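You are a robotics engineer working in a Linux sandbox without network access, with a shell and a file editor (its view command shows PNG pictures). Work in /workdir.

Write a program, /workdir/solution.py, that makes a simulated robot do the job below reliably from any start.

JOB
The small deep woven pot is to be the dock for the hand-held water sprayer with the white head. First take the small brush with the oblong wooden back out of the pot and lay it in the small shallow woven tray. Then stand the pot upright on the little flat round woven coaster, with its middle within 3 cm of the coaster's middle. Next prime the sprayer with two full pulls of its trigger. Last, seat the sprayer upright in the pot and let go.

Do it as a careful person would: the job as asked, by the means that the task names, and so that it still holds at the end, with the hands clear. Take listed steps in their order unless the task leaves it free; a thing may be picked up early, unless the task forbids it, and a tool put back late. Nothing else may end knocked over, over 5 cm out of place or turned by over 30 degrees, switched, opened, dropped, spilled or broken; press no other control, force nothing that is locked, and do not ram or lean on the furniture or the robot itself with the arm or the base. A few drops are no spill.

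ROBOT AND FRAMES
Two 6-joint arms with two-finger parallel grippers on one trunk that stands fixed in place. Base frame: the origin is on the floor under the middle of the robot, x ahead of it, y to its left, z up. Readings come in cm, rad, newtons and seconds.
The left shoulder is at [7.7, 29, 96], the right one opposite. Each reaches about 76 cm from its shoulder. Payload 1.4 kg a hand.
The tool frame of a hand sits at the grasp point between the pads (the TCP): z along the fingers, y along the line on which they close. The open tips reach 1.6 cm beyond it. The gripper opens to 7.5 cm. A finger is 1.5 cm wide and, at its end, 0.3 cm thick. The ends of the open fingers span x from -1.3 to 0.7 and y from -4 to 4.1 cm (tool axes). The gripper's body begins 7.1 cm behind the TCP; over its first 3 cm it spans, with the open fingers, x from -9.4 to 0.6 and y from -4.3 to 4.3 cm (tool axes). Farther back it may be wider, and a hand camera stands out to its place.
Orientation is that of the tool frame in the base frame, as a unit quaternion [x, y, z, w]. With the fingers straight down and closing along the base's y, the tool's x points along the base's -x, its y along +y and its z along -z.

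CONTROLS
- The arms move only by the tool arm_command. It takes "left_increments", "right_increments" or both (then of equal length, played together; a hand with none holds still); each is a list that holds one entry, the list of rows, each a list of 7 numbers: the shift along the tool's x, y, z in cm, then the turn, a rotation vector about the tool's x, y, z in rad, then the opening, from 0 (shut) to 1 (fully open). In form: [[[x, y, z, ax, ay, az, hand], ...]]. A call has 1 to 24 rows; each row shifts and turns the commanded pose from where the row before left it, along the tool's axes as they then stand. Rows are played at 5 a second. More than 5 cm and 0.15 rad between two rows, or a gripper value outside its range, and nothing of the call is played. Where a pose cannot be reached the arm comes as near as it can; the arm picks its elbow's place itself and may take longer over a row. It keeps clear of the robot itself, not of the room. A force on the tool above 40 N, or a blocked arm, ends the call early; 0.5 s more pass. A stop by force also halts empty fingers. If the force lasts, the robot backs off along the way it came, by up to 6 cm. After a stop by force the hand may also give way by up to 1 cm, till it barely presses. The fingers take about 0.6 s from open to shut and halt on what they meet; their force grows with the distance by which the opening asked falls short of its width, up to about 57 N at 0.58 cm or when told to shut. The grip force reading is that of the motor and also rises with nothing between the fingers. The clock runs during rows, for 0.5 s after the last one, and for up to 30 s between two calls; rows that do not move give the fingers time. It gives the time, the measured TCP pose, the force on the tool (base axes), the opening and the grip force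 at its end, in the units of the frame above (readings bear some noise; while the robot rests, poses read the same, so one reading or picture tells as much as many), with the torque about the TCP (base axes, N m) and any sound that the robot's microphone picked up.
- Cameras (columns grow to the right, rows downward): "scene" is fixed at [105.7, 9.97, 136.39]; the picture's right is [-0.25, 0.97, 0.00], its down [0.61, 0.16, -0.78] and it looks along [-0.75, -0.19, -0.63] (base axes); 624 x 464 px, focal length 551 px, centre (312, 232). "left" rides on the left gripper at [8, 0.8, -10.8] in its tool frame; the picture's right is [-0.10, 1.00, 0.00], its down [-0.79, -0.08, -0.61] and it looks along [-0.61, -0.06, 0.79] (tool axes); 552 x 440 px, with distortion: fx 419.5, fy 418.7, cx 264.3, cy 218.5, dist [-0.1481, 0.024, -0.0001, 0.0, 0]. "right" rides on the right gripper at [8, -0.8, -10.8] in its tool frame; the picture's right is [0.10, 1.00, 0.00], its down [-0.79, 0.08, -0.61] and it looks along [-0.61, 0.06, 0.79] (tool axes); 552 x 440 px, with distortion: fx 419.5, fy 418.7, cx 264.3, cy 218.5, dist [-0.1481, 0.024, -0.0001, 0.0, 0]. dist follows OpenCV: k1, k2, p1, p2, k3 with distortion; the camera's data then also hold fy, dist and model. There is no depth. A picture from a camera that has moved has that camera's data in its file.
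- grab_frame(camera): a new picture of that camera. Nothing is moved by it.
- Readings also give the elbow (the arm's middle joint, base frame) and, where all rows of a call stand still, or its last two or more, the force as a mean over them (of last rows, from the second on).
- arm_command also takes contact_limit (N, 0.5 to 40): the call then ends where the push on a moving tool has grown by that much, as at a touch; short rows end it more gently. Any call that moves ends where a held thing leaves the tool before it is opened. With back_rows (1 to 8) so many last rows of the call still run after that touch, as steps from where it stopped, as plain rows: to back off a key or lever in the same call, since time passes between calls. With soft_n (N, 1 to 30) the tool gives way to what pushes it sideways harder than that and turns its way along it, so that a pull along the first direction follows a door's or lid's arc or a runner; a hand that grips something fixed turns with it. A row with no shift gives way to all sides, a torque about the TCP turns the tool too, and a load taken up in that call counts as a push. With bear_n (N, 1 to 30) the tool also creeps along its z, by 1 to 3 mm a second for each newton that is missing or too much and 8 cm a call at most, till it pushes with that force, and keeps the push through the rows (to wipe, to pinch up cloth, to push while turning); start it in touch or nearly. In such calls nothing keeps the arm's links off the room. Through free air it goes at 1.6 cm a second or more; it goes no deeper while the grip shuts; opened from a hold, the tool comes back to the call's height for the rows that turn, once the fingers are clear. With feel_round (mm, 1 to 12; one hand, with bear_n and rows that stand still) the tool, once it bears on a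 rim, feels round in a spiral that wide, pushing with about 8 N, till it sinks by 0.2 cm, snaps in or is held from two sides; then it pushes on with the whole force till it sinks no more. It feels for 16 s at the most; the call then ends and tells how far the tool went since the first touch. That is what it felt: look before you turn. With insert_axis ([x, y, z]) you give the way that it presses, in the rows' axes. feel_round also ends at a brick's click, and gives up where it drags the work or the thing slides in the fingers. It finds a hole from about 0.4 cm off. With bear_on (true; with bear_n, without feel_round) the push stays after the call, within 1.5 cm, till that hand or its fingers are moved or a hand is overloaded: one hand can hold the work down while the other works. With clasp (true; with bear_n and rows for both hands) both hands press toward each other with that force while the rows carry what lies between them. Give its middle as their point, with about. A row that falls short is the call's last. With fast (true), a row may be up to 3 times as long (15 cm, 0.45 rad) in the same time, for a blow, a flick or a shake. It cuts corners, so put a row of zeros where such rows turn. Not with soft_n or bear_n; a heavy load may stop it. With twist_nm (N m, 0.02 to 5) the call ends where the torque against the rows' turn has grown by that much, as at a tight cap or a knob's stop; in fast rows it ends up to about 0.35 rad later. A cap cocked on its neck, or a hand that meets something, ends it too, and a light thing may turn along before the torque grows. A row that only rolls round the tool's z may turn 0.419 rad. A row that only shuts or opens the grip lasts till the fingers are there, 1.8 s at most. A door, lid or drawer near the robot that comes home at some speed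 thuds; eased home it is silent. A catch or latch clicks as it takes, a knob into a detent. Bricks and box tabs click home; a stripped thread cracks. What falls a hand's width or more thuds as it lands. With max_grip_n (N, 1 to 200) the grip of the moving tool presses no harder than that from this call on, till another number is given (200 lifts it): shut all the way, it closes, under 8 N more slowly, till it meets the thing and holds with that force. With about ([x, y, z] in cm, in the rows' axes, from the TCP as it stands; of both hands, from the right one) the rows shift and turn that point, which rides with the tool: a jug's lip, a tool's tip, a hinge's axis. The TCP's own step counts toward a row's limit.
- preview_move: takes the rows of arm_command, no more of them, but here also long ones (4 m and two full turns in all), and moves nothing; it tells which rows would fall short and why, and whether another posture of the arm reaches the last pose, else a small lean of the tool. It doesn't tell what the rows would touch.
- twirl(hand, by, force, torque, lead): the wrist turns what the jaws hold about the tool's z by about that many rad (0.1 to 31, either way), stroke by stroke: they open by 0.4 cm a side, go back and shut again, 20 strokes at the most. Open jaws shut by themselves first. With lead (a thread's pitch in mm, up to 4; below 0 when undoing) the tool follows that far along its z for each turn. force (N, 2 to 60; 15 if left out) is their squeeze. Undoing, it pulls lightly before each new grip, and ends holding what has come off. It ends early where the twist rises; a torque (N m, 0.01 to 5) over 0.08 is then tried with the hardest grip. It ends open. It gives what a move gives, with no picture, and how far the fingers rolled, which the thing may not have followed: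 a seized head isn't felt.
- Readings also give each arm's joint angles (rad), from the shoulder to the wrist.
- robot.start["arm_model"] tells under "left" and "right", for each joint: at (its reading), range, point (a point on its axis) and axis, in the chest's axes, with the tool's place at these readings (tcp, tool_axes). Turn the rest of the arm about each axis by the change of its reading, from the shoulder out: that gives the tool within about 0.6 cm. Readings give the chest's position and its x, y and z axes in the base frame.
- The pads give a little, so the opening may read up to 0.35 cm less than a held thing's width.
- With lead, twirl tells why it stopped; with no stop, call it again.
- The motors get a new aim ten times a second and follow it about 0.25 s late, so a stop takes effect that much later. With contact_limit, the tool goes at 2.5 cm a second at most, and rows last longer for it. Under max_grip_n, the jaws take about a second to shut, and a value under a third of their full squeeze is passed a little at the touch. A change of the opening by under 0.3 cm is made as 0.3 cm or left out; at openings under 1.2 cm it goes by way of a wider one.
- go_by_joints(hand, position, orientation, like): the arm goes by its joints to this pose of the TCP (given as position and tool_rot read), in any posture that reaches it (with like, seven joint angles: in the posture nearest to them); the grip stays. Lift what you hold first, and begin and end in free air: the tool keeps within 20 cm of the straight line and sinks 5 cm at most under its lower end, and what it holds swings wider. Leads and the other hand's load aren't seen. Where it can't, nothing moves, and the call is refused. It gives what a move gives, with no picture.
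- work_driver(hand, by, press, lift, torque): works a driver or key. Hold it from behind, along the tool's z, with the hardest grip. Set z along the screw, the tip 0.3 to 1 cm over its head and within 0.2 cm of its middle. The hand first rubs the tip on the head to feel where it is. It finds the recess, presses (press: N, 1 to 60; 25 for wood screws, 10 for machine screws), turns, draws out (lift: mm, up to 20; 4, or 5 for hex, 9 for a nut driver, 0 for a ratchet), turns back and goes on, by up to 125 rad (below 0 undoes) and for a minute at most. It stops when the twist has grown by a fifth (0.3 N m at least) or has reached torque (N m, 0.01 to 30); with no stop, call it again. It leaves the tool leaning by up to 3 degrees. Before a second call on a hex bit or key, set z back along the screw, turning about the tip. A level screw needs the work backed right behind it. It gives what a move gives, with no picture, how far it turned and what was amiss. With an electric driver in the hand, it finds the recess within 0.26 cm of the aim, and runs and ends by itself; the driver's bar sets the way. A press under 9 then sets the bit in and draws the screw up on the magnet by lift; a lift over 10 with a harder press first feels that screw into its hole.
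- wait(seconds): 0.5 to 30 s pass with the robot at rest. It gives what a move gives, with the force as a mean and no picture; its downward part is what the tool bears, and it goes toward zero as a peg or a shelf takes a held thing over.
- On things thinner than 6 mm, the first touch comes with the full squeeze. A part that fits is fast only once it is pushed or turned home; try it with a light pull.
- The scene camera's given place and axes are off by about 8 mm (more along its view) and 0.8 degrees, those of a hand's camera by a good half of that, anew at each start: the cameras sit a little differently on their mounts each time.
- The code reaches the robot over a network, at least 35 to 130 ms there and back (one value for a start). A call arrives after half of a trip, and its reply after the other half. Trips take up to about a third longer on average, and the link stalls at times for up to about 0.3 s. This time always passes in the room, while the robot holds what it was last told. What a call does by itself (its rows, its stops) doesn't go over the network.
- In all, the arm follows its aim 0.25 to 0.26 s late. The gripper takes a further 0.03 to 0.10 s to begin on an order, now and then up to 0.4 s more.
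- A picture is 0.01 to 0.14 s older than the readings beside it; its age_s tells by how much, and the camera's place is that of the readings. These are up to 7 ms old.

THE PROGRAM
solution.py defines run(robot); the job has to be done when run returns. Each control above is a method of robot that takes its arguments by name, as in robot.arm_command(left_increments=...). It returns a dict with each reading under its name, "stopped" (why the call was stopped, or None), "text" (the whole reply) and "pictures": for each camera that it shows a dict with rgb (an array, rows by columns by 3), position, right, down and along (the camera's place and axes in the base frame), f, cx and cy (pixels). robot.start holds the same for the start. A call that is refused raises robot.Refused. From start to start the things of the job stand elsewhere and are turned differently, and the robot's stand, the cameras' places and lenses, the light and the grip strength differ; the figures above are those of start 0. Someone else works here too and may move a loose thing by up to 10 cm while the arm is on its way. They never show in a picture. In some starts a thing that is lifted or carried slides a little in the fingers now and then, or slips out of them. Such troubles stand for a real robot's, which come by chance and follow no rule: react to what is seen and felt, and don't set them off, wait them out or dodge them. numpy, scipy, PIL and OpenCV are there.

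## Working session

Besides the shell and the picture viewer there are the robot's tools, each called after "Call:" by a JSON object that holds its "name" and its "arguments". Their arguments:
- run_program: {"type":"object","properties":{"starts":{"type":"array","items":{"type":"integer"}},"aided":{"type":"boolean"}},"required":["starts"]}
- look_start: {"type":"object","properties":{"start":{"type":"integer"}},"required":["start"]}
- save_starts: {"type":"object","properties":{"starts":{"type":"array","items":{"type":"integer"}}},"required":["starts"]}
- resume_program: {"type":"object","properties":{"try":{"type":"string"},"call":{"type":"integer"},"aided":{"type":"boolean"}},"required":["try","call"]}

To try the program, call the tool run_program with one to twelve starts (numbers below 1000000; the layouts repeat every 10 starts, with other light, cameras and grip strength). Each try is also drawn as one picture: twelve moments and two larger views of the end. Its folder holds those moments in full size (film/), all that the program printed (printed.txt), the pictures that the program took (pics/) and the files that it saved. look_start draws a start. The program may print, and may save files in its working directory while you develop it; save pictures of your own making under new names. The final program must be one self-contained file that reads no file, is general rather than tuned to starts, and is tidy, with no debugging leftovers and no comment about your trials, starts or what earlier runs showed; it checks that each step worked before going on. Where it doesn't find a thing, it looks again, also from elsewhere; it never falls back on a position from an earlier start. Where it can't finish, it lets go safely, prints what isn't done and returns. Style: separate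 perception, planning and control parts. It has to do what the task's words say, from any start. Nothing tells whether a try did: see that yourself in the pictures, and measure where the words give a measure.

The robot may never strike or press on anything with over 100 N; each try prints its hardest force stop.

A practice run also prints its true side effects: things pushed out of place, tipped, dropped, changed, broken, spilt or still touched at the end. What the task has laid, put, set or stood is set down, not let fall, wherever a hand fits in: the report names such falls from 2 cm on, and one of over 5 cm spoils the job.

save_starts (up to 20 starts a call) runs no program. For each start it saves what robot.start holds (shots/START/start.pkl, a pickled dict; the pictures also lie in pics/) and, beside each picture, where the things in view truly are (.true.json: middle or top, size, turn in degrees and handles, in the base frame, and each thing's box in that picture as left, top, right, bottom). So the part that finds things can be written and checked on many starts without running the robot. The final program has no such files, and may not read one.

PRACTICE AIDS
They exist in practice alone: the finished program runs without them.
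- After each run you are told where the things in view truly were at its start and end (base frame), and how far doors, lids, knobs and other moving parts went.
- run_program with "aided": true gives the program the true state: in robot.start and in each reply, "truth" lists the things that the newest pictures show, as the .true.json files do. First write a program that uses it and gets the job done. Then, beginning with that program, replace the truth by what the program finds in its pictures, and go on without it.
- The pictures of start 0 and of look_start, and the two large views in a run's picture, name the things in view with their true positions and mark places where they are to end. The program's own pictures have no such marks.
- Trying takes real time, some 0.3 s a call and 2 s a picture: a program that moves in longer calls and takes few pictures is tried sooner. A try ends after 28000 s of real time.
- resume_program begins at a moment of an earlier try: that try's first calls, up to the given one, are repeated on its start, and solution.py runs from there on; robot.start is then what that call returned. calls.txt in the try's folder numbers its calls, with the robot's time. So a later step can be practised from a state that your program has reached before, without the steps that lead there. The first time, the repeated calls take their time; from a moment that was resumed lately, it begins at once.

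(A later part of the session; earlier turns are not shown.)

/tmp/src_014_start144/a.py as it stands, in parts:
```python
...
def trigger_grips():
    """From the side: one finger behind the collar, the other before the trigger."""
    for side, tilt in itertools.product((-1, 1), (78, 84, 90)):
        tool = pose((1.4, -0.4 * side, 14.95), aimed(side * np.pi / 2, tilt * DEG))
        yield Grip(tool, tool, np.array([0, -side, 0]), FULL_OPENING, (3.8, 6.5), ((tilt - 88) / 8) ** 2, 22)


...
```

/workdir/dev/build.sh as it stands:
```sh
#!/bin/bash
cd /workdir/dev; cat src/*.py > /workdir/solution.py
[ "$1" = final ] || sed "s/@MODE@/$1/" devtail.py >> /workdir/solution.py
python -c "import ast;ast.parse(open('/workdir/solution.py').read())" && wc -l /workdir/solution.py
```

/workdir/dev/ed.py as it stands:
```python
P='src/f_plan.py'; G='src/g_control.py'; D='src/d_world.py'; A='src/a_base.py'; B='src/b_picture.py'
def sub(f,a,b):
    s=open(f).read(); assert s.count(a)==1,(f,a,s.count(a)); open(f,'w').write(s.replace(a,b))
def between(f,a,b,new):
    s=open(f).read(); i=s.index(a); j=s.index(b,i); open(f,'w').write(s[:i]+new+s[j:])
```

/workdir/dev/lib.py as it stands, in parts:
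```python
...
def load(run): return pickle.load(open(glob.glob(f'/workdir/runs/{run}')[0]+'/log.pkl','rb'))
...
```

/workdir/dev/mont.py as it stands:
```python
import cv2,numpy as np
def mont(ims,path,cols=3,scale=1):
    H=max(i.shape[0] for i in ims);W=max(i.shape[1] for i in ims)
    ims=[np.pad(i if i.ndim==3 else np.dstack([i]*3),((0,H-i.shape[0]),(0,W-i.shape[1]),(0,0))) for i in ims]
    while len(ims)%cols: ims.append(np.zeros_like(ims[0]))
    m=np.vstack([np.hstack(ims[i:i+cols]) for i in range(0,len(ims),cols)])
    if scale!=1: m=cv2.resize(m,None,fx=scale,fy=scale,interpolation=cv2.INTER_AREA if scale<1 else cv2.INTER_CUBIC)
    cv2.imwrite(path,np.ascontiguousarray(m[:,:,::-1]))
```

```bash
cd /workdir/dev; cat pr.py; cat sl.py; cat hz.py; python pr.py '../runs/014*' 2>&1 | tail -30; ls ../runs | tail -5; df -h /workdir | tail -1
```

```text
"""truth of the sprayer while it is primed and gripped: pr.py GLOB"""
from lib import *
for d in sorted(glob.glob(f'/workdir/runs/{sys.argv[1]}*')):
    L=pickle.load(open(d+'/log.pkl','rb')); T={}; t0=None
    for i,(n,k,r) in enumerate(L):
        for t in r.get('truth') or []:
            if t['name']=='water sprayer' and 'centre' in t: t0=t
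        T[i]=t0
    cl=[i for i,(n,k,r) in enumerate(L) if 'click' in str(r.get('heard',''))]
    if not cl: print(os.path.basename(d),'no click'); continue
    h='left' if 'left_increments' in L[cl[0]][1] else 'right'; P=truth_poses([T[cl[0]-1]])['sprayer']; R=turn('z',-yaw_of(P))
    def s(i,t1,R): t=T[i]; return f"({(R@(np.array(t['centre'])-t1['centre']))[0]:+.1f},{(R@(np.array(t['centre'])-t1['centre']))[1]:+.1f} t{t.get('tilt',0)} y{t['yaw']-t1['yaw']:+.0f})"
    print(os.path.basename(d),h[0],*[(f"o{L[i][2][h+'_opening']:.1f}" if h+'_opening' in L[i][2] else '')+s(i,T[cl[0]-1],R) for i in range(cl[0],cl[-1]+3)],end=' || ')
    for i in range(cl[-1]+3,len(L)-1):
        r=L[i][2]
        for h in HANDS:
            if h+'_increments' in L[i][1] and 'refused' not in r and L[i][1][h+'_increments'][0][-1][6]==0 and not any(np.abs(L[i][1][h+'_increments'][0][-1][:3])>1e-6) and r[h+'_position'][2]>84:
                z=(turn('z',-yaw_of(truth_poses([T[i-1]])['sprayer']))@tcp(r,h)[:3,2]); print(f"grip {i} az{np.arctan2(z[1],z[0])/DEG:.0f} o{r[h+'_opening']}",s(i,T[i-1],turn('z',-np.arctan2(*tcp(r,h)[1::-1,2]))),end=' ')
    print()
"""all real slips in logged runs: sl.py GLOB..."""
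from lib import *
for g in sys.argv[1:]:
  for d in sorted(glob.glob(f'/workdir/runs/{g}*')):
    if not os.path.exists(d+'/log.pkl'): continue
    L=pickle.load(open(d+'/log.pkl','rb')); out=[]; st={h:None for h in HANDS}; 
    inj=[int(l.split('call')[1].split()[0]) for l in open(d+'/printed.txt') if 'made' in l]
    T={}
    for i,(n,k,r) in enumerate(L):
        if 'left_position' not in r: continue
        prev=dict(T)
        for t in r.get('truth') or []:
            if t['name'] in NAMES and 'centre' in t: T[NAMES[t['name']]]=t
        if n!='arm_command': continue
        h='left' if 'left_increments' in k else 'right'; rows=np.array(k[h+'_increments'][0]); o=r[h+'_opening']; f=r[h+'_finger_force']
        if rows[-1,6]>0: st[h]=None; continue
        if st[h] is None:
            nm='pot' if o<1.9 else 'trig' if o>4.3 else 'sprayer' if r[h+'_position'][2]>84.5 else 'brush'
            st[h]=[nm,r['clock'],r[h+'_position'][2],o,False]; continue
        nm,t0,z0,o0,done=st[h]
        if nm!='trig' and not done and (f<10 or abs(o-o0)>.35 or 'left the tool' in (r['stopped'] or '')):
            st[h][4]=True; t=T.get(nm,{}); p=prev.get(nm,{})
            out.append(f"{i} {nm}{' INJ'*(i in inj)} dt {r['clock']-t0:.1f} dz {r[h+'_position'][2]-z0:.1f} o {o0:.1f}>{o:.1f} f{f:.0f} foot {p.get('foot_top_z',[0])[0]}>{t.get('foot_top_z',[0])[0]} tilt {t.get('tilt')} {'LEFT' if 'left the tool' in (r['stopped'] or '') else ''}")
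    print(os.path.basename(d),' | '.join(out))
"""hazards from the truth of aided runs: hz.py GLOB"""
from lib import *
for d in sorted(glob.glob(f'/workdir/runs/{sys.argv[1]}*')):
    L=pickle.load(open(d+'/log.pkl','rb')); last={}; rel={}; out=[]; held=None
    for i,(n,k,r) in enumerate(L):
        if 'refused' in r: out.append(f'{i} refused '+r['refused'][:100]); continue
        if 'left_position' not in r: continue
        if r.get('stopped'): out.append(f'{i} '+r['stopped'][:70])
        was=held; held=None
        for h in HANDS:
            if r[h+'_finger_force']>20 and .1<r[h+'_opening']<4.3:
                held=(h,'pot' if r[h+'_opening']<1.9 else 'sprayer' if r[h+'_position'][2]>85 and not (was and was[1]=='brush') else 'brush'); held=was if was and was[0]==h else held
        for t in r.get('truth') or []:
            if t['name'] not in NAMES or 'centre' not in t: continue
            nm=NAMES[t['name']]; c=np.array(t['centre'],float); tl=t.get('tilt',0)
            dist=min(np.linalg.norm(tcp(r,h)[:3,3]-c) for h in HANDS)
            if held and held[1]==nm:
                h=held[0]; x=(inv(tcp(r,h))@[*c,1])[:3]
                if nm in rel and (np.linalg.norm(x-rel[nm][0])>.7 or abs(tl-rel[nm][1])>6): out.append(f"{i} {nm} in hand {np.round(x-rel[nm][0],1)} tilt {rel[nm][1]}->{tl} o{r[h+'_opening']} foot {t['foot_top_z'][0]}")
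                rel[nm]=(x,tl)
            else:
                if nm in last and (np.linalg.norm(c-last[nm][0])>1 or abs(tl-last[nm][1])>6): out.append(f"{i} {nm} {'(was held) '*(nm in rel)}moved {np.round(c-last[nm][0],1)} since {last[nm][2]} tilt {last[nm][1]}->{tl} yaw {last[nm][3]}->{t['yaw']} hand {dist:.0f}")
                rel.pop(nm,None)
            last[nm]=(c,tl,i,t['yaw'])
    print(os.path.basename(d),len(L),'calls',*['\n   '+o for o in out[:12]])
014_start141 r o5.3(+0.2,-0.1 t1 y-1) o7.5(+0.2,+0.0 t0 y+0) o7.5(+0.2,+0.0 t0 y+0) o5.3(+0.5,+0.0 t0 y+0) o7.5(+0.3,+0.1 t0 y+0) o7.5(+0.3,+0.1 t0 y+0) || grip 138 az-11 o3.65 (+0.0,+0.0 t0 y+0) grip 144 az-18 o0.0 (+0.0,+0.0 t0 y+0) grip 162 az-11 o3.65 (-0.1,-0.0 t0 y+0) grip 165 az3 o0.03 (+0.0,+0.0 t0 y+0) grip 183 az-1 o3.6 (+0.0,+0.0 t0 y+0) 
014_start142 r o5.3(+0.2,-0.1 t0 y-1) o7.5(+0.2,+0.0 t0 y+0) o7.5(+0.2,+0.0 t0 y+0) o5.3(+0.3,+0.0 t0 y-1) o7.5(+0.3,+0.0 t0 y-1) o7.5(+0.3,+0.0 t0 y-1) || grip 104 az-10 o3.61 (+0.0,-0.1 t1 y+0) grip 111 az25 o0.0 (+0.4,-0.5 t0 y+1) grip 129 az20 o3.65 (+0.0,+0.0 t0 y+0) 
014_start143 r o5.3(+0.2,-0.1 t1 y-1) o7.5(+0.2,+0.0 t0 y+1) o7.5(+0.2,+0.0 t0 y+1) o5.3(+0.3,+0.0 t0 y-1) o7.5(+0.3,+0.1 t0 y+1) o7.5(+0.3,+0.1 t0 y+1) || grip 109 az-13 o3.65 (+0.0,-0.2 t1 y+0) grip 111 az-12 o2.2 (+0.4,-0.3 t0 y-12) grip 132 az-10 o3.65 (+0.0,-0.1 t0 y+0) 
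014_start144 r o5.3(+0.2,-0.1 t1 y-1) o7.5(+0.3,+0.0 t0 y+0) o7.5(+0.3,+0.0 t0 y+0) o5.4(+0.6,+0.0 t0 y-1) o7.5(+0.6,+0.0 t0 y+0) o7.5(+0.6,+0.0 t0 y+0) || grip 198 az-10 o3.63 (+0.0,+0.0 t0 y+0) grip 200 az-1 o2.15 (+0.0,+0.0 t0 y+0) grip 221 az-10 o3.63 (+0.0,+0.0 t0 y+0) 
014_start145 l o5.3(+0.3,+0.0 t1 y+0) o7.5(+0.4,+0.0 t0 y+0) o7.5(+0.5,+0.0 t0 y-1) o5.3(+0.9,+0.0 t2 y-1) o7.5(+0.2,+0.0 t0 y-2) o7.5(+0.2,+0.0 t0 y-2) || grip 104 az-32 o3.58 (+0.0,+0.0 t0 y+0) grip 106 az-3 o2.15 (+0.0,+0.0 t0 y+0) grip 127 az-8 o3.6 (-0.1,-0.1 t1 y+0) 
014_start146 l o5.3(+0.3,+0.0 t0 y-1) o7.5(+0.4,+0.0 t0 y-1) o7.5(+0.4,+0.0 t0 y-1) o5.3(+1.0,+0.0 t1 y-1) o7.5(+1.2,+0.1 t0 y-1) o7.5(+1.2,+0.1 t0 y-1) || grip 108 az-20 o3.62 (+0.0,+0.0 t0 y+0) grip 120 az-10 o2.21 (-0.2,+0.3 t1 y-12) grip 165 az-13 o3.65 (+0.0,+0.0 t0 y+0) 
014_start147 l o5.3(+0.3,+0.0 t1 y-1) o7.5(+0.4,+0.1 t0 y+0) o7.5(+0.5,+0.1 t0 y+0) o5.4(+1.0,+0.1 t1 y-1) o7.5(+1.1,+0.2 t1 y+1) o7.5(+1.2,+0.2 t0 y+1) || grip 106 az-32 o3.6 (+0.0,+0.0 t0 y+0) grip 111 az-51 o0.0 (+0.0,+0.0 t0 y+0) grip 129 az-31 o3.6 (+0.0,+0.0 t0 y+0) 
014_start148 l o5.4(+0.2,+0.0 t1 y-1) o7.5(+0.3,+0.2 t0 y-1) o7.5(+0.3,+0.2 t0 y-1) o5.4(+0.6,+0.3 t1 y+1) o7.5(+0.5,+0.3 t0 y+1) o7.5(+0.5,+0.3 t0 y+1) || grip 107 az-19 o3.61 (-0.1,-0.1 t1 y+0) grip 110 az-22 o0.0 (+0.0,-0.1 t0 y+0) grip 128 az-20 o3.61 (+0.0,-0.1 t0 y+0) grip 131 az-8 o0.0 (+0.0,+0.0 t0 y+0) grip 149 az-13 o3.61 (+0.1,+0.0 t0 y+0) 
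014_start149 l o5.3(+0.5,+0.0 t1 y-1) o7.5(+0.5,+0.1 t0 y+1) o7.5(+0.5,+0.1 t0 y+1) o5.4(+1.0,+0.1 t1 y+0) o7.5(+0.6,+0.1 t0 y+1) o7.5(+0.6,+0.1 t0 y+1) || grip 106 az-32 o3.58 (+0.0,+0.0 t0 y+0) grip 110 az-6 o0.0 (+0.1,+0.1 t0 y+0) grip 128 az3 o3.58 (+0.0,+0.0 t0 y+0) 
014_start150 r o5.3(+0.3,-0.1 t0 y-1) o7.5(+0.2,+0.0 t0 y+1) o7.5(+0.2,+0.0 t0 y+1) o5.4(+0.5,+0.0 t0 y+0) o7.5(+0.4,+0.1 t0 y+0) o7.5(+0.4,+0.1 t0 y+0) || grip 104 az-8 o3.66 (+0.0,+0.0 t0 y+0) grip 108 az-14 o0.0 (+0.0,+0.0 t0 y+0) grip 126 az-9 o3.66 (+0.0,+0.0 t0 y+0) 
014_start147
014_start148
014_start149
014_start150
015_start142
/dev/vda        252G  5.0G   77G   7% /
```

```bash
cd /workdir; ls runs/014_start148; cat runs/014_start148/printed.txt; grep -n -i "click" runs/014_start148/calls.txt | head; cat dev/rp.py
```

```text
calls.txt
film
film.png
log.pkl
pics
printed.txt
solution.py
[made sprayer slip at call 109 ]
Trying to seat the sprayer in the pot: the sprayer has slipped
Trying to seat the sprayer in the pot: the sprayer has slipped
The job is done.
"""replay a logged run:  rp.py RUN [-v] [-r lo,hi] [-p call,call,...] [-f (follow the log even if the code differs)]"""
import sys,os,glob
run_=sys.argv[1]
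if '-n' not in sys.argv:
    d=f'/tmp/src_{run_}'; os.makedirs(d,exist_ok=True); open(d+'/a.py','w').write(open(f'/workdir/runs/{run_}/solution.py').read().split('# ---- development only')[0]); os.environ['SRC']=d
from lib import *
import inspect
V='-v' in sys.argv
PICS=[int(x) for x in sys.argv[sys.argv.index('-p')+1].split(',')] if '-p' in sys.argv else []
LO,HI=[int(x) for x in sys.argv[sys.argv.index('-r')+1].split(',')] if '-r' in sys.argv else (0,max(PICS)+3 if PICS else 9999)
L=load(run_); ZOOM=[sys.argv[sys.argv.index('-m')+1]] if '-m' in sys.argv else None
_t=open(f'/workdir/runs/{run_}/solution.py').read()
if '_MODE=' in _t: exec(_t[_t.index('_MODE='):])
class End(BaseException): pass
class R:
    class Refused(Exception): pass
    def __init__(s): s.start=unpack(L[0][2]); s.i=0; s.T=truth_poses(s.start.get('truth',[])); s.calls=[0,0,0]
    def __getattr__(s,n):
        def f(**k):
            if '_hook' in globals(): _hook(job,n,k)
            s.i+=1
            if s.i>=len(L) or s.i>HI: raise End
            if L[s.i][0]!=n or (n=='grab_frame' and k!=L[s.i][1]): print('DIVERGED at',s.i,n,L[s.i][0]); raise End
            r=L[s.i][2]; s.calls.append(s.i)
            if 'refused' in r: raise s.Refused(r['refused'])
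            s.T.update(truth_poses(r.get('truth') or []))
            if n=='arm_command' and V and s.i>=LO:
                h='left' if 'left_increments' in k else 'right'; rows=np.array(L[s.i][1][h+'_increments'][0]); p=job.world.read[h]
                for row in rows: p=p@nudge(row[:6])
                e=(tcp(r,h)-p)[:3,3]; ang=np.linalg.norm(vector_of(tcp(r,h)[:3,:3]@p[:3,:3].T))/DEG
                fn=[f.function for f in inspect.stack(0)[2:9] if f.function not in ('follow','advance','send','<lambda>','run','<genexpr>','<module>')][:2]
                print(f"{s.i:3d} {h[0]} {'/'.join(fn[::-1])} n{len(rows)} at{np.round(r[h+'_position'],1)} m{np.round(e,1)} {ang:.0f}d o{r[h+'_opening']:.2f} F{np.round(r[h+'_ft_force']).astype(int)}",r['stopped'] or '','REACH' if 'out of reach' in r['text'] else '',r.get('heard',''))
            return unpack(r)
        return f
import copy; STATES={}
rob=R(); job=Job(rob); ims=[]
_study=Eyes.study
def study(self,pics):
    if '-s' in sys.argv: STATES[rob.i]=({k:copy.deepcopy(v) for k,v in self.world.__dict__.items() if k not in ('arms','parts')},dict(rob.T))
    w=self.world; TR.clear(); before={n:w.place(n) for n in w.anchor}; seen=_study(self,pics); o=''
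    for p,i in zip(pics,rob.calls[-len(pics):]):
        o+=f' {i}{p.camera[0]}: '+', '.join(trtext(t) for t in TR if t['pic'] is p)
        if i in PICS:
            im=p.rgb.astype(np.uint8)
            for t in TR:
                if t['pic'] is p:
                    draw(im,p,SHAPES[t['name']],t['pre'],(255,0,0),1)
                    if t['match']: draw(im,p,SHAPES[t['name']],t['place'],(0,255,0) if t['ok'] else (255,0,255),1)
            if '-m' in sys.argv:
                E=inv(w.eye(p)); draw(im,p,[Part('x',q.points) for q in SHAPES['sprayer'][4:]],E@w.place('sprayer'),(0,255,255),1)
                for h in HANDS:
                    if np.linalg.norm((w.tool(h)-w.place('sprayer'))[:2,3])<12: draw(im,p,[Part('x',finger(sd,w.opening[h],True)) for sd in (-1,1)],E@w.tool(h),(255,255,0),1)
                if p.camera!=ZOOM[0]: 
                    c=p.project(apply(E@w.place('sprayer'),np.array([[0,0,16.]])))[0].astype(int); x0,y0=max(0,c[0]-92),max(0,c[1]-73); im=cv2.resize(im[y0:y0+146,x0:x0+184],None,fx=3,fy=3,interpolation=cv2.INTER_CUBIC)
            cv2.putText(im,f'{i} {p.camera}',(5,18),0,.6,(255,255,0),2); ims.append(im)
    o+=' ||'
    for n in SHAPES:
        if seen[n] and n in rob.T: e=err(w,n,rob.T); o+=f" {n[:3]}{'*'*(n in w.held.values())}({e[0]:.1f},{e[1]:.1f}"+(f',{e[2]:.0f}d' if n in YAW_PERIOD else '')+(f',t{e[3]:.0f}' if abs(e[3])>2.5 else '')+')'
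        if n in before and gap(before[n],w.place(n))>1.5 and rob.i: o+=f' JUMP {n[:3]} {gap(before[n],w.place(n)):.1f}'
    if '-t' in sys.argv:
        for p in pics:
            h=p.camera
            if h in HANDS:
                for n in ('sprayer','pot','brush'):
                    if n in w.anchor and h in seen[n] and np.linalg.norm((w.place(n)-w.tool(h))[:2,3])<12:
                        t=inv(w.place(n))@w.tool(h); z=t[:3,2]; o+=f'\n        {h} in {n}: {np.round(t[:3,3],1)} az {np.arctan2(z[1],z[0])/DEG:.0f} tilt {np.arccos(-z[2])/DEG:.0f} roll {np.arcsin(t[2,1])/DEG:.0f}'
    if rob.i>=LO and (V or 'JUMP' in o): print('   ',o)
    return seen
Eyes.study=study
try: job.run()
except End: pass
if ims: mont(ims,'../view/a.png',3)
if '-s' in sys.argv: pickle.dump(STATES,open(f'/tmp/state_{run_}.pkl','wb'))
```

```bash
cd /workdir/dev; cat > /tmp/tf.py <<'E'
import sys; sys.path.insert(0,'/workdir/dev')
from lib import *
for g in sys.argv[1:]:
  for d in sorted(glob.glob(f'/workdir/runs/{g}*')):
    if not os.path.exists(d+'/log.pkl'): continue
    L=pickle.load(open(d+'/log.pkl','rb')); o=[]
    for i,(n,k,r) in enumerate(L):
        if 'click' in str(r.get('heard','')) and n=='arm_command':
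            h='left' if 'left_increments' in k else 'right'
            o.append(f"{h[0]} lim {k.get('max_grip_n')} o{r[h+'_opening']} f{r[h+'_finger_force']} {r['heard']}")
    print(os.path.basename(d),' | '.join(o))
E
python /tmp/tf.py 012 014 2>&1 | tail -22; grep -n -B1 -A3 "trigger" /workdir/runs/014_start148/calls.txt | head; python - <<'E'
import pickle
L=pickle.load(open('/workdir/runs/014_start148/log.pkl','rb'))
for i,(n,k,r) in enumerate(L):
    if 'click' in str(r.get('heard','')):
        print(r['text'][:1500]); print([t for t in r['truth'] if 'spray' in t['name']]); break
E
```

```text
012_start131 r lim 22 o5.32 f18.6 click | r lim 22 o5.32 f19.0 click
012_start132 r lim 22 o5.29 f17.1 click | r lim 22 o5.33 f17.3 click
012_start133 r lim 22 o5.34 f19.7 click | r lim 22 o5.34 f20.1 click
012_start134 r lim 22 o5.28 f19.8 click | r lim 22 o5.4 f20.1 click
012_start135 l lim 22 o5.31 f19.5 click | l lim 22 o5.33 f19.4 click
012_start136 l lim 22 o5.31 f19.2 click | l lim 22 o5.31 f20.1 click
012_start137 l lim 22 o4.64 f21.1 click | l lim 22 o4.61 f17.9 click
012_start138 l lim 22 o5.31 f17.5 click | l lim 22 o5.38 f17.7 click
012_start139 l lim 22 o5.31 f18.3 click | l lim 22 o5.34 f19.6 click
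012_start140 r lim 22 o5.33 f21.4 click | r lim 22 o5.33 f22.5 click
014_start141 r lim 22 o5.31 f18.5 click | r lim 22 o5.31 f18.0 click
014_start142 r lim 22 o5.33 f17.9 click | r lim 22 o5.33 f17.7 click
014_start143 r lim 22 o5.33 f18.7 click | r lim 22 o5.35 f18.7 click
014_start144 r lim 22 o5.29 f20.0 click | r lim 22 o5.4 f19.6 click
014_start145 l lim 22 o5.29 f19.4 click | l lim 22 o5.35 f21.2 click
014_start146 l lim 22 o5.32 f19.0 click | l lim 22 o5.33 f19.5 click
014_start147 l lim 22 o5.3 f21.3 click | l lim 22 o5.37 f22.0 click
014_start148 l lim 22 o5.43 f17.1 click | l lim 22 o5.38 f16.9 click
014_start149 l lim 22 o5.34 f19.0 click | l lim 22 o5.38 f18.8 click
014_start150 r lim 22 o5.33 f21.9 click | r lim 22 o5.37 f21.4 click
clock: 110.5
left_position: [60.82, 19.41, 86.32]
left_tool_rot: [-0.038, 0.784, -0.044, 0.618]
left_ft_force: [-2.2, 0.0, 0.7]
left_mean force: [-2.7, 0.19, 1.25]
left_torque: [-0.16, -0.05, 0.04]
left_opening: 5.43
left_finger_force: 17.1
left_joint angles: [0.239, 0.682, 0.0, 2.061, -0.932, 1.78, 0.171]
left_elbow: [24.09, 25.61, 116.5]
right_position: [30.05, -34.43, 96.36]
right_tool_rot: [-0.481, 0.827, 0.13, 0.261]
right_ft_force: [0.1, -0.2, 0.7]
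right_mean force: [1.09, -0.17, -0.03]
right_torque: [-0.03, 0.01, -0.02]
right_opening: 5.95
right_finger_force: 0.1
right_joint angles: [-0.408, -0.206, 0.0, 2.093, 1.141, 0.99, -1.431]
right_elbow: [2.89, -28.59, 121.79]
left joints allow a turn about the tool's z of: [2.094, -1.92]
chest position: [-0.0, 0.02, 95.99]
chest axes: [[1.0, 0.0, 0.0], [0.0, 1.0, 0.0], [0.0, 0.0, 1.0]]
heard: click
[{'name': 'trigger of the sprayer', 'centre': [60.1, 21.1, 89.2], 'handles': [[60.1, 21.6, 88.5]], 'moves': 'turns', 'axis': [-1.0, 0.02, 0.0], 'pivot': [60.1, 21.5, 91.7], 'now': 18.4, 'shut_open': [0.0, 20.0]}, {'name': 'water sprayer', 'centre': [60.0, 18.1, 79.8], 'size': [6.4, 6.4, 15.6], 'yaw': -91.0, 'tilt': 1, 'foot_top_z': [72.0, 87.7]}, {'name': 'spray head of the water sprayer', 'centre': [60.0, 19.8, 83.2], 'size': [9.0, 3.6, 20.6], 'yaw': -91.0, 'tilt': 1, 'foot_top_z': [72.8, 93.5]}]
```

```bash
cd /workdir/dev; python - <<'E'
from ed import *
sub(P,"((tilt - 88) / 8) ** 2, 22)","((tilt - 88) / 8) ** 2, 30)")
E
./build.sh; python rp.py 012_start137 -t -v -r 95,125 2>&1 | tail -50 | cut -c1-260
```

```text
1545 /workdir/solution.py
[made brush slip at call 17 ]
Trying to lay the brush in the tray: the brush has slipped
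 95 l reach/go n18 at[49.3  6.9 98.9] m[ 0.3 -0.1  0.7] 1d o4.43 F[ 4 -3  0]   
 96 l reach/go n15 at[55.2 14.  86.6] m[-0.4 -0.1  0.4] 1d o4.43 F[ 1 -2  2]   
 97 l reach/set_opening n2 at[55.3 14.  86.6] m[0.1 0.  0. ] 0d o7.49 F[ 0 -1  2]   
     98s: tra 53/0.88, pot 56/0.93, bru 54/0.92, spr 117/0.96 99l: spr 136/0.84 || tra(-0.1,0.1) pot(0.2,0.1) bru(-0.1,0.0,-0d,t-90) spr(-0.1,0.4,0d)
        left in sprayer: [ 1.8  9.7 15.3] az -91 tilt 84 roll 0
100 l reach/settle n3 at[59.  13.6 86.5] m[-0.3  0.3  0.1] 1d o7.49 F[-4  1  2]   
     101l: spr 106/0.75 || spr(-0.1,0.4,1d)
        left in sprayer: [ 1.5  5.9 15.2] az -90 tilt 84 roll 0
102 l reach/settle n2 at[61.3 13.4 86.1] m[-0.  -0.1 -0.1] 0d o7.49 F[-4  0  3]   
     103l: spr 92/0.71 || spr(-0.1,0.3,1d)
        left in sprayer: [ 1.4  3.6 14.8] az -90 tilt 84 roll 0
104 l reach/settle n5 at[64.5 13.5 86.2] m[ 0.1 -0.  -0.1] 0d o7.49 F[-5  1  1]   
105 l prime/set_opening n8 at[64.5 13.2 86. ] m[ 0.  -0.3 -0.2] 1d o4.64 F[-3  0  1]   click
106 l prime/set_opening n8 at[64.6 13.5 86. ] m[ 0.   0.3 -0. ] 1d o7.45 F[-3  0  2]   
107 l prime n3 at[64.3 14.3 85.9] m[-0.1  0.2 -1.7] 2d o7.45 F[ 4 -1 -4]   
108 l prime/set_opening n8 at[64.2 14.2 85.9] m[-0.1 -0.1 -0. ] 0d o4.61 F[ 3 -2 -1]   click
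109 l prime/set_opening n8 at[64.2 14.2 85.9] m[0. 0. 0.] 0d o7.49 F[ 2 -1 -3]   
110 l prime n1 at[64.4 14.4 86.5] m[-0.   0.   0.1] 1d o7.49 F[ 4 -2 -1]   
111 l let_go/leave n4 at[61.7 14.3 86.9] m[0.3 0.1 0.4] 1d o7.49 F[ 4 -1 -3]   
112 l let_go/leave n4 at[58.4 14.4 86.3] m[-0.  -0.  -0.1] 0d o7.49 F[ 4  0 -3]   
113 l let_go/leave n3 at[55.6 14.4 86.4] m[0.1 0.  0.1] 0d o7.49 F[ 4  0 -3]   
     114s: tra 52/0.87, pot 57/0.95, bru 53/0.90, spr 122/0.96, coa XX 0/0.00 || tra(-0.1,0.0) pot(0.2,-0.0) bru(-0.1,-0.1,-0d,t-90) spr(-0.1,0.1,1d)
115 l watch/go n18 at[47.4 31.7 91.8] m[-0.4 -0.3 -0.1] 1d o7.49 F[ 2 -2 -1]   
116 l watch/go n13 at[29.7 34.5 97.2] m[0.2 0.2 0. ] 0d o7.49 F[ 0 -2 -2]   
117 r reach/go n18 at[ 57.6 -20.3  92.1] m[-0.3 -0.1  0.3] 1d o6.05 F[-5  0 -1]   
118 r reach/go n16 at[59.2  7.  87.5] m[0.3 0.2 0.1] 1d o6.05 F[-5 -3  3]   
119 r reach/set_opening n2 at[59.2  7.  87.6] m[-0.   0.   0.1] 0d o6.52 F[-4 -2  2]   
     120s: tra 50/0.83, pot 57/0.95, bru 54/0.92, spr 124/0.97 121r: spr 47/0.89 || tra(-0.2,0.0) pot(0.2,-0.1) bru(-0.1,-0.1,-0d,t-90) spr(-0.4,-0.0,-3d)
        right in sprayer: [-7.5  3.5 14.8] az -26 tilt 89 roll -0
122 r reach/settle n2 at[60.2  9.4 87.6] m[0.  0.  0.3] 1d o6.52 F[-8 -6  5]   
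     123r: spr 51/0.80 || spr(-0.4,0.0,-3d)
        right in sprayer: [-5.2  2.9 14.8] az -29 tilt 90 roll -0
124 r reach/settle n2 at[61.8 11.2 87.6] m[ 0.1 -0.1  0. ] 0d o6.52 F[-8 -5  4]   
     125r: spr 45/0.90 || spr(-0.4,-0.0,-3d)
        right in sprayer: [-3.2  1.6 14.9] az -30 tilt 90 roll 0
```

Call:
{"name": "run_program", "arguments": {"starts": [151,152,153,154,155,156,157,158,159,160,161,162], "aided": true}}

```text
start 151: the program ran to its end; ended at 181 s after 129 calls; force stops 0; side effects: none; picture: runs/016_start151/film.png
truly, at the start (base frame, cm): small bristle brush middle [38.1, 1.0, 74.1], turned -90.0 degrees; small woven tray middle [38.0, -25.3, 73.1], turned -1.0 degrees; woven pot middle [38.1, 1.0, 75.0], turned -90.0 degrees; woven coaster middle [61.7, 1.9, 72.2], turned -115.0 degrees; trigger of the sprayer middle [51.1, 20.9, 89.1], turned to -0.0 degrees (shut 0.0, open 20.0); water sprayer middle [51.1, 17.0, 79.8], turned -90.0 degrees; woven pot top [38.1, 1.0, 72.3], turned -90.0 degrees; spray head of the water sprayer middle [51.1, 18.7, 83.1], turned -90.0 degrees
truly, at the end (base frame, cm): small bristle brush middle [38.4, -25.1, 74.1], turned -139.0 degrees; small woven tray middle [38.0, -25.3, 73.1], turned -1.0 degrees; woven pot middle [62.1, 1.7, 75.3], turned -109.0 degrees; trigger of the sprayer middle [64.8, 4.9, 89.9], turned to -0.0 degrees (shut 0.0, open 20.0); water sprayer middle [62.9, 1.5, 80.6], turned -119.0 degrees; lid middle [46.0, -49.0, 83.9], turned -90.0 degrees; wood varnish tin middle [46.0, -49.0, 77.8], turned -90.0 degrees; whole vine middle [45.1, 51.3, 72.4]; whole vine middle [46.2, 52.0, 72.4]; paint brush middle [57.1, -37.0, 72.8], turned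 85.0 degrees; whole vine middle [46.2, 60.9, 72.4]; whole vine middle [36.3, 66.3, 72.4]
truly, parts that move: trigger of the sprayer turns from 0 (shut) to 20 (open) degrees: -0 at the start, -0 to 20 on the way, -0 at the end
The job is done.

start 152: the program ran to its end; ended at 246 s after 156 calls; force stops 0; side effects: none; picture: runs/016_start152/film.png
truly, at the start (base frame, cm): small bristle brush middle [47.0, -11.8, 74.1], turned -90.0 degrees; small woven tray middle [45.0, -32.4, 73.1], turned 90.0 degrees; woven pot middle [47.0, -11.8, 75.0], turned -90.0 degrees; woven coaster middle [67.9, -13.2, 72.2], turned -130.0 degrees; trigger of the sprayer middle [60.0, 8.1, 89.1], turned to -0.0 degrees (shut 0.0, open 20.0); water sprayer middle [60.0, 4.2, 79.8], turned -90.0 degrees; woven pot top [47.0, -11.8, 72.3], turned -90.0 degrees; whole vine middle [45.1, 51.3, 72.4]; spray head of the water sprayer middle [60.0, 5.9, 83.1], turned -90.0 degrees; whole vine middle [46.2, 52.0, 72.4]; lid middle [46.0, -49.0, 83.9], turned -90.0 degrees; peeled vine middle [30.6, 57.5, 72.1]; short piece of vine middle [34.2, 60.3, 72.1]; wood varnish tin middle [46.0, -49.0, 77.8], turned -90.0 degrees
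truly, at the end (base frame, cm): small bristle brush middle [44.9, -32.3, 74.1], turned -140.0 degrees; small woven tray middle [45.0, -32.4, 73.1], turned 90.0 degrees; woven pot middle [68.6, -12.8, 75.3], turned -102.0 degrees; woven coaster middle [68.0, -13.2, 72.2], turned -130.0 degrees; trigger of the sprayer middle [72.3, -9.9, 89.9], turned to -0.0 degrees (shut 0.0, open 20.0); water sprayer middle [69.8, -12.9, 80.6], turned -131.0 degrees; lid middle [46.0, -49.0, 83.9], turned -90.0 degrees; wood varnish tin middle [46.0, -49.0, 77.8], turned -90.0 degrees; whole vine middle [45.1, 51.3, 72.4]; peeled vine middle [30.6, 57.5, 72.1]; whole vine middle [46.2, 52.0, 72.4]; whole vine middle [46.2, 60.9, 72.4]; whole vine middle [36.3, 66.3, 72.4]; paint brush middle [66.0, -49.8, 72.8], turned 85.0 degrees; spray head of the water sprayer middle [70.9, -11.6, 83.9], turned -131.0 degrees
truly, parts that move: trigger of the sprayer turns from 0 (shut) to 20 (open) degrees: -0 at the start, -0 to 20 on the way, -0 at the end
Trying to lay the brush in the tray: the brush has slipped
The job is done.

start 153: the program ran to its end; ended at 202 s after 133 calls; force stops 0; side effects: none; picture: runs/016_start153/film.png
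truly, at the start (base frame, cm): small bristle brush middle [48.0, -9.0, 74.1], turned -90.0 degrees; small woven tray middle [50.3, -29.3, 73.1], turned -66.0 degrees; woven pot middle [48.0, -9.0, 75.0], turned -90.0 degrees; woven coaster middle [69.9, -5.9, 72.2], turned -134.0 degrees; trigger of the sprayer middle [61.0, 10.9, 89.1], turned to -0.0 degrees (shut 0.0, open 20.0); water sprayer middle [61.0, 7.0, 79.8], turned -90.0 degrees; woven pot top [48.0, -9.0, 72.3], turned -90.0 degrees; spray head of the water sprayer middle [61.0, 8.7, 83.1], turned -90.0 degrees
truly, at the end (base frame, cm): small bristle brush middle [50.7, -29.4, 74.1], turned -140.0 degrees; small woven tray middle [50.3, -29.3, 73.1], turned -66.0 degrees; woven pot middle [70.3, -5.9, 75.3], turned -104.0 degrees; woven coaster middle [69.9, -5.9, 72.2], turned -134.0 degrees; trigger of the sprayer middle [73.4, -2.3, 89.9], turned to -0.0 degrees (shut 0.0, open 20.0); water sprayer middle [71.3, -5.6, 80.6], turned -121.0 degrees; peeled vine middle [35.6, 47.5, 72.1]; whole vine middle [50.1, 41.3, 72.4]; whole vine middle [51.2, 42.0, 72.4]; lid middle [51.0, -59.0, 83.9], turned -90.0 degrees; whole vine middle [41.3, 56.3, 72.4]; whole vine middle [51.2, 50.9, 72.4]; wood varnish tin middle [51.0, -59.0, 77.8], turned -90.0 degrees; long whole vine middle [35.3, 67.5, 72.2]; whole vine middle [45.0, 66.3, 72.7]; paint brush middle [67.0, -47.0, 72.8], turned 85.0 degrees
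truly, parts that move: trigger of the sprayer turns from 0 (shut) to 20 (open) degrees: -0 at the start, -0 to 20 on the way, -0 at the end
The job is done.

start 154: the program ran to its end; ended at 183 s after 129 calls; force stops 0; side effects: none; picture: runs/016_start154/film.png
truly, at the start (base frame, cm): small bristle brush middle [47.0, -10.2, 74.1], turned -90.0 degrees; small woven tray middle [39.5, -27.1, 73.1], turned 92.0 degrees; woven pot middle [47.0, -10.2, 75.0], turned -90.0 degrees; woven coaster middle [71.1, -15.9, 72.2], turned 167.0 degrees; trigger of the sprayer middle [60.0, 9.7, 89.1], turned to -0.0 degrees (shut 0.0, open 20.0); water sprayer middle [60.0, 5.8, 79.8], turned -90.0 degrees; woven pot top [47.0, -10.2, 72.3], turned -90.0 degrees; spray head of the water sprayer middle [60.0, 7.5, 83.1], turned -90.0 degrees; lid middle [46.0, -49.0, 83.9], turned -90.0 degrees; wood varnish tin middle [46.0, -49.0, 77.8], turned -90.0 degrees
truly, at the end (base frame, cm): small bristle brush middle [39.7, -27.0, 74.1], turned -139.0 degrees; small woven tray middle [39.5, -27.1, 73.1], turned 92.0 degrees; woven pot middle [70.9, -15.9, 75.3], turned -71.0 degrees; trigger of the sprayer middle [74.8, -13.1, 89.9], turned to -0.0 degrees (shut 0.0, open 20.0); water sprayer middle [72.3, -16.1, 80.6], turned -129.0 degrees; lid middle [46.0, -49.0, 83.9], turned -90.0 degrees; wood varnish tin middle [46.0, -49.0, 77.8], turned -90.0 degrees; whole vine middle [45.1, 51.3, 72.4]; peeled vine middle [30.6, 57.5, 72.1]; whole vine middle [46.2, 52.0, 72.4]
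truly, parts that move: trigger of the sprayer turns from 0 (shut) to 20 (open) degrees: -0 at the start, -0 to 20 on the way, -0 at the end
The job is done.

start 155: the program ran to its end; ended at 177 s after 129 calls; force stops 0; side effects: none; picture: runs/016_start155/film.png
truly, at the start (base frame, cm): small bristle brush middle [47.0, 16.5, 74.1], turned -90.0 degrees; small woven tray middle [43.3, -13.7, 73.1], turned -148.0 degrees; woven pot middle [47.0, 16.5, 75.0], turned -90.0 degrees; woven coaster middle [68.6, 13.4, 72.2], turned -164.0 degrees; trigger of the sprayer middle [60.0, 36.4, 89.1], turned to -0.0 degrees (shut 0.0, open 20.0); water sprayer middle [60.0, 32.5, 79.8], turned -90.0 degrees; woven pot top [47.0, 16.5, 72.3], turned -90.0 degrees; lid middle [46.0, -49.0, 83.9], turned -90.0 degrees; wood varnish tin middle [46.0, -49.0, 77.8], turned -90.0 degrees; paint brush middle [66.0, -21.5, 72.8], turned 85.0 degrees; spray head of the water sprayer middle [60.0, 34.2, 83.1], turned -90.0 degrees; whole vine middle [45.1, 51.3, 72.4]; whole vine middle [46.2, 52.0, 72.4]; peeled vine middle [30.6, 57.6, 72.1]
truly, at the end (base frame, cm): small bristle brush middle [43.7, -14.4, 74.1], turned -70.0 degrees; small woven tray middle [43.3, -13.7, 73.1], turned -147.0 degrees; woven pot middle [68.6, 13.1, 75.3], turned -101.0 degrees; trigger of the sprayer middle [71.9, 15.7, 89.9], turned to -0.0 degrees (shut 0.0, open 20.0); water sprayer middle [69.4, 12.7, 80.6], turned -129.0 degrees; lid middle [46.0, -49.0, 83.9], turned -90.0 degrees; wood varnish tin middle [46.0, -49.0, 77.8], turned -90.0 degrees; whole vine middle [45.1, 51.3, 72.4]; peeled vine middle [30.6, 57.6, 72.1]; whole vine middle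 [46.2, 52.0, 72.4]; whole vine middle [46.1, 60.9, 72.4]; whole vine middle [36.3, 66.3, 72.4]
truly, parts that move: trigger of the sprayer turns from 0 (shut) to 20 (open) degrees: -0 at the start, -0 to 20 on the way, -0 at the end
The job is done.

start 156: the program ran to its end; ended at 200 s after 132 calls; force stops 0; side effects: none; picture: runs/016_start156/film.png
truly, at the start (base frame, cm): small bristle brush middle [54.6, -9.0, 74.1], turned -90.0 degrees; small woven tray middle [59.3, -30.2, 73.1], turned -170.0 degrees; woven pot middle [54.6, -9.0, 75.0], turned -90.0 degrees; woven coaster middle [74.1, -5.2, 72.2], turned -151.0 degrees; trigger of the sprayer middle [67.6, 10.9, 89.1], turned to -0.0 degrees (shut 0.0, open 20.0); water sprayer middle [67.6, 7.0, 79.8], turned -90.0 degrees; woven pot top [54.6, -9.0, 72.3], turned -90.0 degrees; spray head of the water sprayer middle [67.6, 8.7, 83.1], turned -90.0 degrees
truly, at the end (base frame, cm): small bristle brush middle [59.3, -30.3, 74.1], turned -154.0 degrees; small woven tray middle [59.3, -30.2, 73.1], turned -170.0 degrees; woven pot middle [73.2, -5.2, 75.3], turned -70.0 degrees; trigger of the sprayer middle [75.5, -1.6, 89.9], turned to -0.0 degrees (shut 0.0, open 20.0); water sprayer middle [74.3, -5.3, 80.6], turned -108.0 degrees; peeled vine middle [30.6, 47.5, 72.1]; whole vine middle [45.1, 41.3, 72.4]; whole vine middle [46.2, 42.0, 72.4]; lid middle [46.0, -59.0, 83.9], turned -90.0 degrees; whole vine middle [46.2, 50.9, 72.4]; whole vine middle [36.3, 56.3, 72.4]; wood varnish tin middle [46.0, -59.0, 77.8], turned -90.0 degrees; whole vine middle [40.0, 66.3, 72.7]; long whole vine middle [30.3, 67.5, 72.2]
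truly, parts that move: trigger of the sprayer turns from 0 (shut) to 20 (open) degrees: -0 at the start, -0 to 20 on the way, -0 at the end
The job is done.

start 157: the program ran to its end; ended at 255 s after 175 calls; force stops 0; side effects: none; picture: runs/016_start157/film.png
truly, at the start (base frame, cm): small bristle brush middle [52.0, -3.9, 74.1], turned -90.0 degrees; small woven tray middle [44.3, -23.5, 73.1], turned 112.0 degrees; woven pot middle [52.0, -3.9, 75.0], turned -90.0 degrees; woven coaster middle [72.4, 0.2, 72.2], turned -28.0 degrees; trigger of the sprayer middle [65.0, 16.0, 89.1], turned to -0.0 degrees (shut 0.0, open 20.0); water sprayer middle [65.0, 12.1, 79.8], turned -90.0 degrees; woven pot top [52.0, -3.9, 72.3], turned -90.0 degrees; spray head of the water sprayer middle [65.0, 13.8, 83.1], turned -90.0 degrees
truly, at the end (base frame, cm): small bristle brush middle [45.2, -23.2, 74.1], turned -130.0 degrees; small woven tray middle [44.3, -23.5, 73.1], turned 112.0 degrees; woven pot middle [70.5, -0.3, 75.3], turned -92.0 degrees; woven coaster middle [72.5, 0.1, 72.2], turned -28.0 degrees; trigger of the sprayer middle [73.5, 3.1, 89.9], turned to -0.0 degrees (shut 0.0, open 20.0); water sprayer middle [71.5, -0.2, 80.6], turned -121.0 degrees; peeled vine middle [35.6, 47.5, 72.1]; whole vine middle [50.1, 41.3, 72.4]; whole vine middle [51.2, 42.0, 72.4]; whole vine middle [41.3, 56.3, 72.4]; whole vine middle [51.2, 50.9, 72.4]; wood varnish tin middle [51.0, -59.0, 77.8], turned -90.0 degrees; long whole vine middle [35.3, 67.5, 72.2]; whole vine middle [45.0, 66.3, 72.7]
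truly, parts that move: trigger of the sprayer turns from 0 (shut) to 20 (open) degrees: -0 at the start, -0 to 20 on the way, -0 at the end
Trying to seat the sprayer in the pot: the sprayer has slipped
Letting go: the right arm was stopped in row 4 (right hand): the arm was blocked (hand on something outside); the commanded pose is now the measured one
Trying to seat the sprayer in the pot: the sprayer has slipped
The job is done.

start 158: the program ran to its end; ended at 202 s after 135 calls; force stops 0; side effects: none; picture: runs/016_start158/film.png
truly, at the start (base frame, cm): small bristle brush middle [47.0, 1.9, 74.1], turned -90.0 degrees; small woven tray middle [43.6, -22.7, 73.1], turned -8.0 degrees; woven pot middle [47.0, 1.9, 75.0], turned -90.0 degrees; woven coaster middle [66.3, 2.2, 72.2], turned -152.0 degrees; trigger of the sprayer middle [60.0, 21.8, 89.1], turned to -0.0 degrees (shut 0.0, open 20.0); water sprayer middle [60.0, 17.9, 79.8], turned -90.0 degrees; woven pot top [47.0, 1.9, 72.3], turned -90.0 degrees; spray head of the water sprayer middle [60.0, 19.6, 83.1], turned -90.0 degrees
truly, at the end (base frame, cm): small bristle brush middle [43.8, -22.5, 74.1], turned -119.0 degrees; small woven tray middle [43.6, -22.7, 73.1], turned -8.0 degrees; woven pot middle [66.0, 2.2, 75.3], turned -97.0 degrees; trigger of the sprayer middle [68.5, 6.6, 89.9], turned to -0.0 degrees (shut 0.0, open 20.0); water sprayer middle [67.2, 2.8, 80.6], turned -108.0 degrees; lid middle [46.0, -54.0, 83.9], turned -90.0 degrees; peeled vine middle [30.6, 52.6, 72.1]; whole vine middle [45.1, 46.3, 72.4]; wood varnish tin middle [46.0, -54.0, 77.8], turned -90.0 degrees; whole vine middle [46.2, 47.0, 72.4]; whole vine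 middle [46.1, 55.9, 72.4]; whole vine middle [36.3, 61.3, 72.4]; paint brush middle [66.0, -36.1, 72.8], turned 85.0 degrees
truly, parts that move: trigger of the sprayer turns from 0 (shut) to 20 (open) degrees: -0 at the start, -0 to 20 on the way, -0 at the end
The job is done.

start 159: the program ran to its end; ended at 191 s after 129 calls; force stops 0; side effects: none; picture: runs/016_start159/film.png
truly, at the start (base frame, cm): small bristle brush middle [47.0, -0.6, 74.1], turned -90.0 degrees; small woven tray middle [46.9, -31.9, 73.1], turned -36.0 degrees; woven pot middle [47.0, -0.6, 75.0], turned -90.0 degrees; woven coaster middle [64.7, -1.4, 72.2], turned 11.0 degrees; trigger of the sprayer middle [60.0, 19.3, 89.1], turned to -0.0 degrees (shut 0.0, open 20.0); water sprayer middle [60.0, 15.4, 79.8], turned -90.0 degrees; woven pot top [47.0, -0.6, 72.3], turned -90.0 degrees; spray head of the water sprayer middle [60.0, 17.1, 83.1], turned -90.0 degrees
truly, at the end (base frame, cm): small bristle brush middle [46.2, -32.3, 74.1], turned -140.0 degrees; small woven tray middle [46.9, -31.9, 73.1], turned -36.0 degrees; woven pot middle [65.1, -1.2, 75.3], turned -98.0 degrees; trigger of the sprayer middle [67.9, 2.9, 89.9], turned to -0.0 degrees (shut 0.0, open 20.0); water sprayer middle [66.5, -0.8, 80.6], turned -110.0 degrees; peeled vine middle [30.6, 47.6, 72.1]; whole vine middle [45.1, 41.3, 72.4]; whole vine middle [46.2, 42.0, 72.4]; lid middle [46.0, -59.0, 83.9], turned -90.0 degrees; whole vine middle [36.3, 56.3, 72.4]; whole vine middle [46.1, 50.9, 72.4]; wood varnish tin middle [46.0, -59.0, 77.8], turned -90.0 degrees; long whole vine middle [30.3, 67.5, 72.2]; paint brush middle [66.0, -38.6, 72.8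], turned 85.0 degrees
truly, parts that move: trigger of the sprayer turns from 0 (shut) to 20 (open) degrees: -0 at the start, -0 to 20 on the way, -0 at the end
The job is done.

start 160: the program ran to its end; ended at 193 s after 130 calls; force stops 0; side effects: none; picture: runs/016_start160/film.png
truly, at the start (base frame, cm): small bristle brush middle [39.2, -4.0, 74.1], turned -90.0 degrees; small woven tray middle [37.7, -23.3, 73.1], turned -164.0 degrees; woven pot middle [39.2, -4.0, 75.0], turned -90.0 degrees; woven coaster middle [63.7, -3.6, 72.2], turned 13.0 degrees; trigger of the sprayer middle [52.2, 15.9, 89.1], turned to -0.0 degrees (shut 0.0, open 20.0); water sprayer middle [52.2, 12.0, 79.8], turned -90.0 degrees; woven pot top [39.2, -4.0, 72.3], turned -90.0 degrees; spray head of the water sprayer middle [52.2, 13.7, 83.1], turned -90.0 degrees
truly, at the end (base frame, cm): small bristle brush middle [38.3, -23.0, 74.1], turned -131.0 degrees; small woven tray middle [37.7, -23.3, 73.1], turned -164.0 degrees; woven pot middle [64.1, -3.9, 75.3], turned -104.0 degrees; trigger of the sprayer middle [67.3, -0.3, 89.9], turned to -0.0 degrees (shut 0.0, open 20.0); water sprayer middle [65.4, -3.7, 80.6], turned -118.0 degrees; lid middle [46.0, -54.0, 83.9], turned -90.0 degrees; whole vine middle [45.1, 46.3, 72.4]; whole vine middle [46.2, 47.0, 72.4]; wood varnish tin middle [46.0, -54.0, 77.8], turned -90.0 degrees; whole vine middle [46.2, 55.9, 72.4]; paint brush middle [58.2, -42.0, 72.8], turned 85.0 degrees
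truly, parts that move: trigger of the sprayer turns from 0 (shut) to 20 (open) degrees: -0 at the start, -0 to 20 on the way, -0 at the end
The job is done.

start 161: the program ran to its end; ended at 256 s after 165 calls; force stops 0; side effects: none; picture: runs/016_start161/film.png
truly, at the start (base frame, cm): small bristle brush middle [38.1, 1.0, 74.1], turned -90.0 degrees; small woven tray middle [38.0, -25.3, 73.1], turned -1.0 degrees; woven pot middle [38.1, 1.0, 75.0], turned -90.0 degrees; woven coaster middle [61.7, 1.9, 72.2], turned -115.0 degrees; trigger of the sprayer middle [51.1, 20.9, 89.1], turned to -0.0 degrees (shut 0.0, open 20.0); water sprayer middle [51.1, 17.0, 79.8], turned -90.0 degrees; woven pot top [38.1, 1.0, 72.3], turned -90.0 degrees; spray head of the water sprayer middle [51.1, 18.7, 83.1], turned -90.0 degrees
truly, at the end (base frame, cm): small bristle brush middle [38.0, -25.3, 74.1], turned -136.0 degrees; small woven tray middle [38.0, -25.3, 73.1], turned -1.0 degrees; woven pot middle [62.1, 1.1, 75.3], turned -62.0 degrees; woven coaster middle [61.7, 1.9, 72.2], turned -115.0 degrees; trigger of the sprayer middle [64.9, 4.4, 89.9], turned to -0.0 degrees (shut 0.0, open 20.0); water sprayer middle [62.9, 1.0, 80.6], turned -120.0 degrees; lid middle [46.0, -49.0, 83.9], turned -90.0 degrees; wood varnish tin middle [46.0, -49.0, 77.8], turned -90.0 degrees; whole vine middle [45.1, 51.3, 72.4]; whole vine middle [46.2, 52.0, 72.4]; peeled vine middle [30.6, 57.5, 72.1]; paint brush middle [57.1, -37.0, 72.8], turned 85.0 degrees; whole vine middle [46.2, 60.9, 72.4]; whole vine middle [36.3, 66.3, 72.4]
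truly, parts that move: trigger of the sprayer turns from 0 (shut) to 20 (open) degrees: -0 at the start, -0 to 20 on the way, -0 at the end
Trying to lay the brush in the tray: the brush has slipped
The job is done.

start 162: the program ran to its end; ended at 177 s after 129 calls; force stops 0; side effects: none; picture: runs/016_start162/film.png
truly, at the start (base frame, cm): small bristle brush middle [47.0, -11.8, 74.1], turned -90.0 degrees; small woven tray middle [45.0, -32.4, 73.1], turned 90.0 degrees; woven pot middle [47.0, -11.8, 75.0], turned -90.0 degrees; woven coaster middle [67.9, -13.2, 72.2], turned -130.0 degrees; trigger of the sprayer middle [60.0, 8.1, 89.1], turned to -0.0 degrees (shut 0.0, open 20.0); water sprayer middle [60.0, 4.2, 79.8], turned -90.0 degrees; woven pot top [47.0, -11.8, 72.3], turned -90.0 degrees; spray head of the water sprayer middle [60.0, 5.9, 83.1], turned -90.0 degrees; lid middle [46.0, -49.0, 83.9], turned -90.0 degrees; wood varnish tin middle [46.0, -49.0, 77.8], turned -90.0 degrees
truly, at the end (base frame, cm): small bristle brush middle [45.3, -32.2, 74.1], turned -140.0 degrees; small woven tray middle [45.0, -32.4, 73.1], turned 90.0 degrees; woven pot middle [68.6, -13.1, 75.3], turned -99.0 degrees; woven coaster middle [67.9, -13.2, 72.2], turned -130.0 degrees; trigger of the sprayer middle [71.5, -9.8, 89.9], turned to -0.0 degrees (shut 0.0, open 20.0); water sprayer middle [69.7, -13.3, 80.6], turned -118.0 degrees; lid middle [46.0, -49.0, 83.9], turned -90.0 degrees; wood varnish tin middle [46.0, -49.0, 77.8], turned -90.0 degrees; whole vine middle [45.1, 51.3, 72.4]; whole vine middle [46.2, 52.0, 72.4]; peeled vine middle [30.6, 57.5, 72.1]; whole vine middle [46.2, 60.9, 72.4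]; whole vine middle [36.3, 66.3, 72.4]; paint brush middle [66.0, -49.8, 72.8], turned 85.0 degrees; spray head of the water sprayer middle [70.5, -11.8, 83.9], turned -118.0 degrees
truly, parts that move: trigger of the sprayer turns from 0 (shut) to 20 (open) degrees: -0 at the start, -0 to 20 on the way, -0 at the end
The job is done.
```

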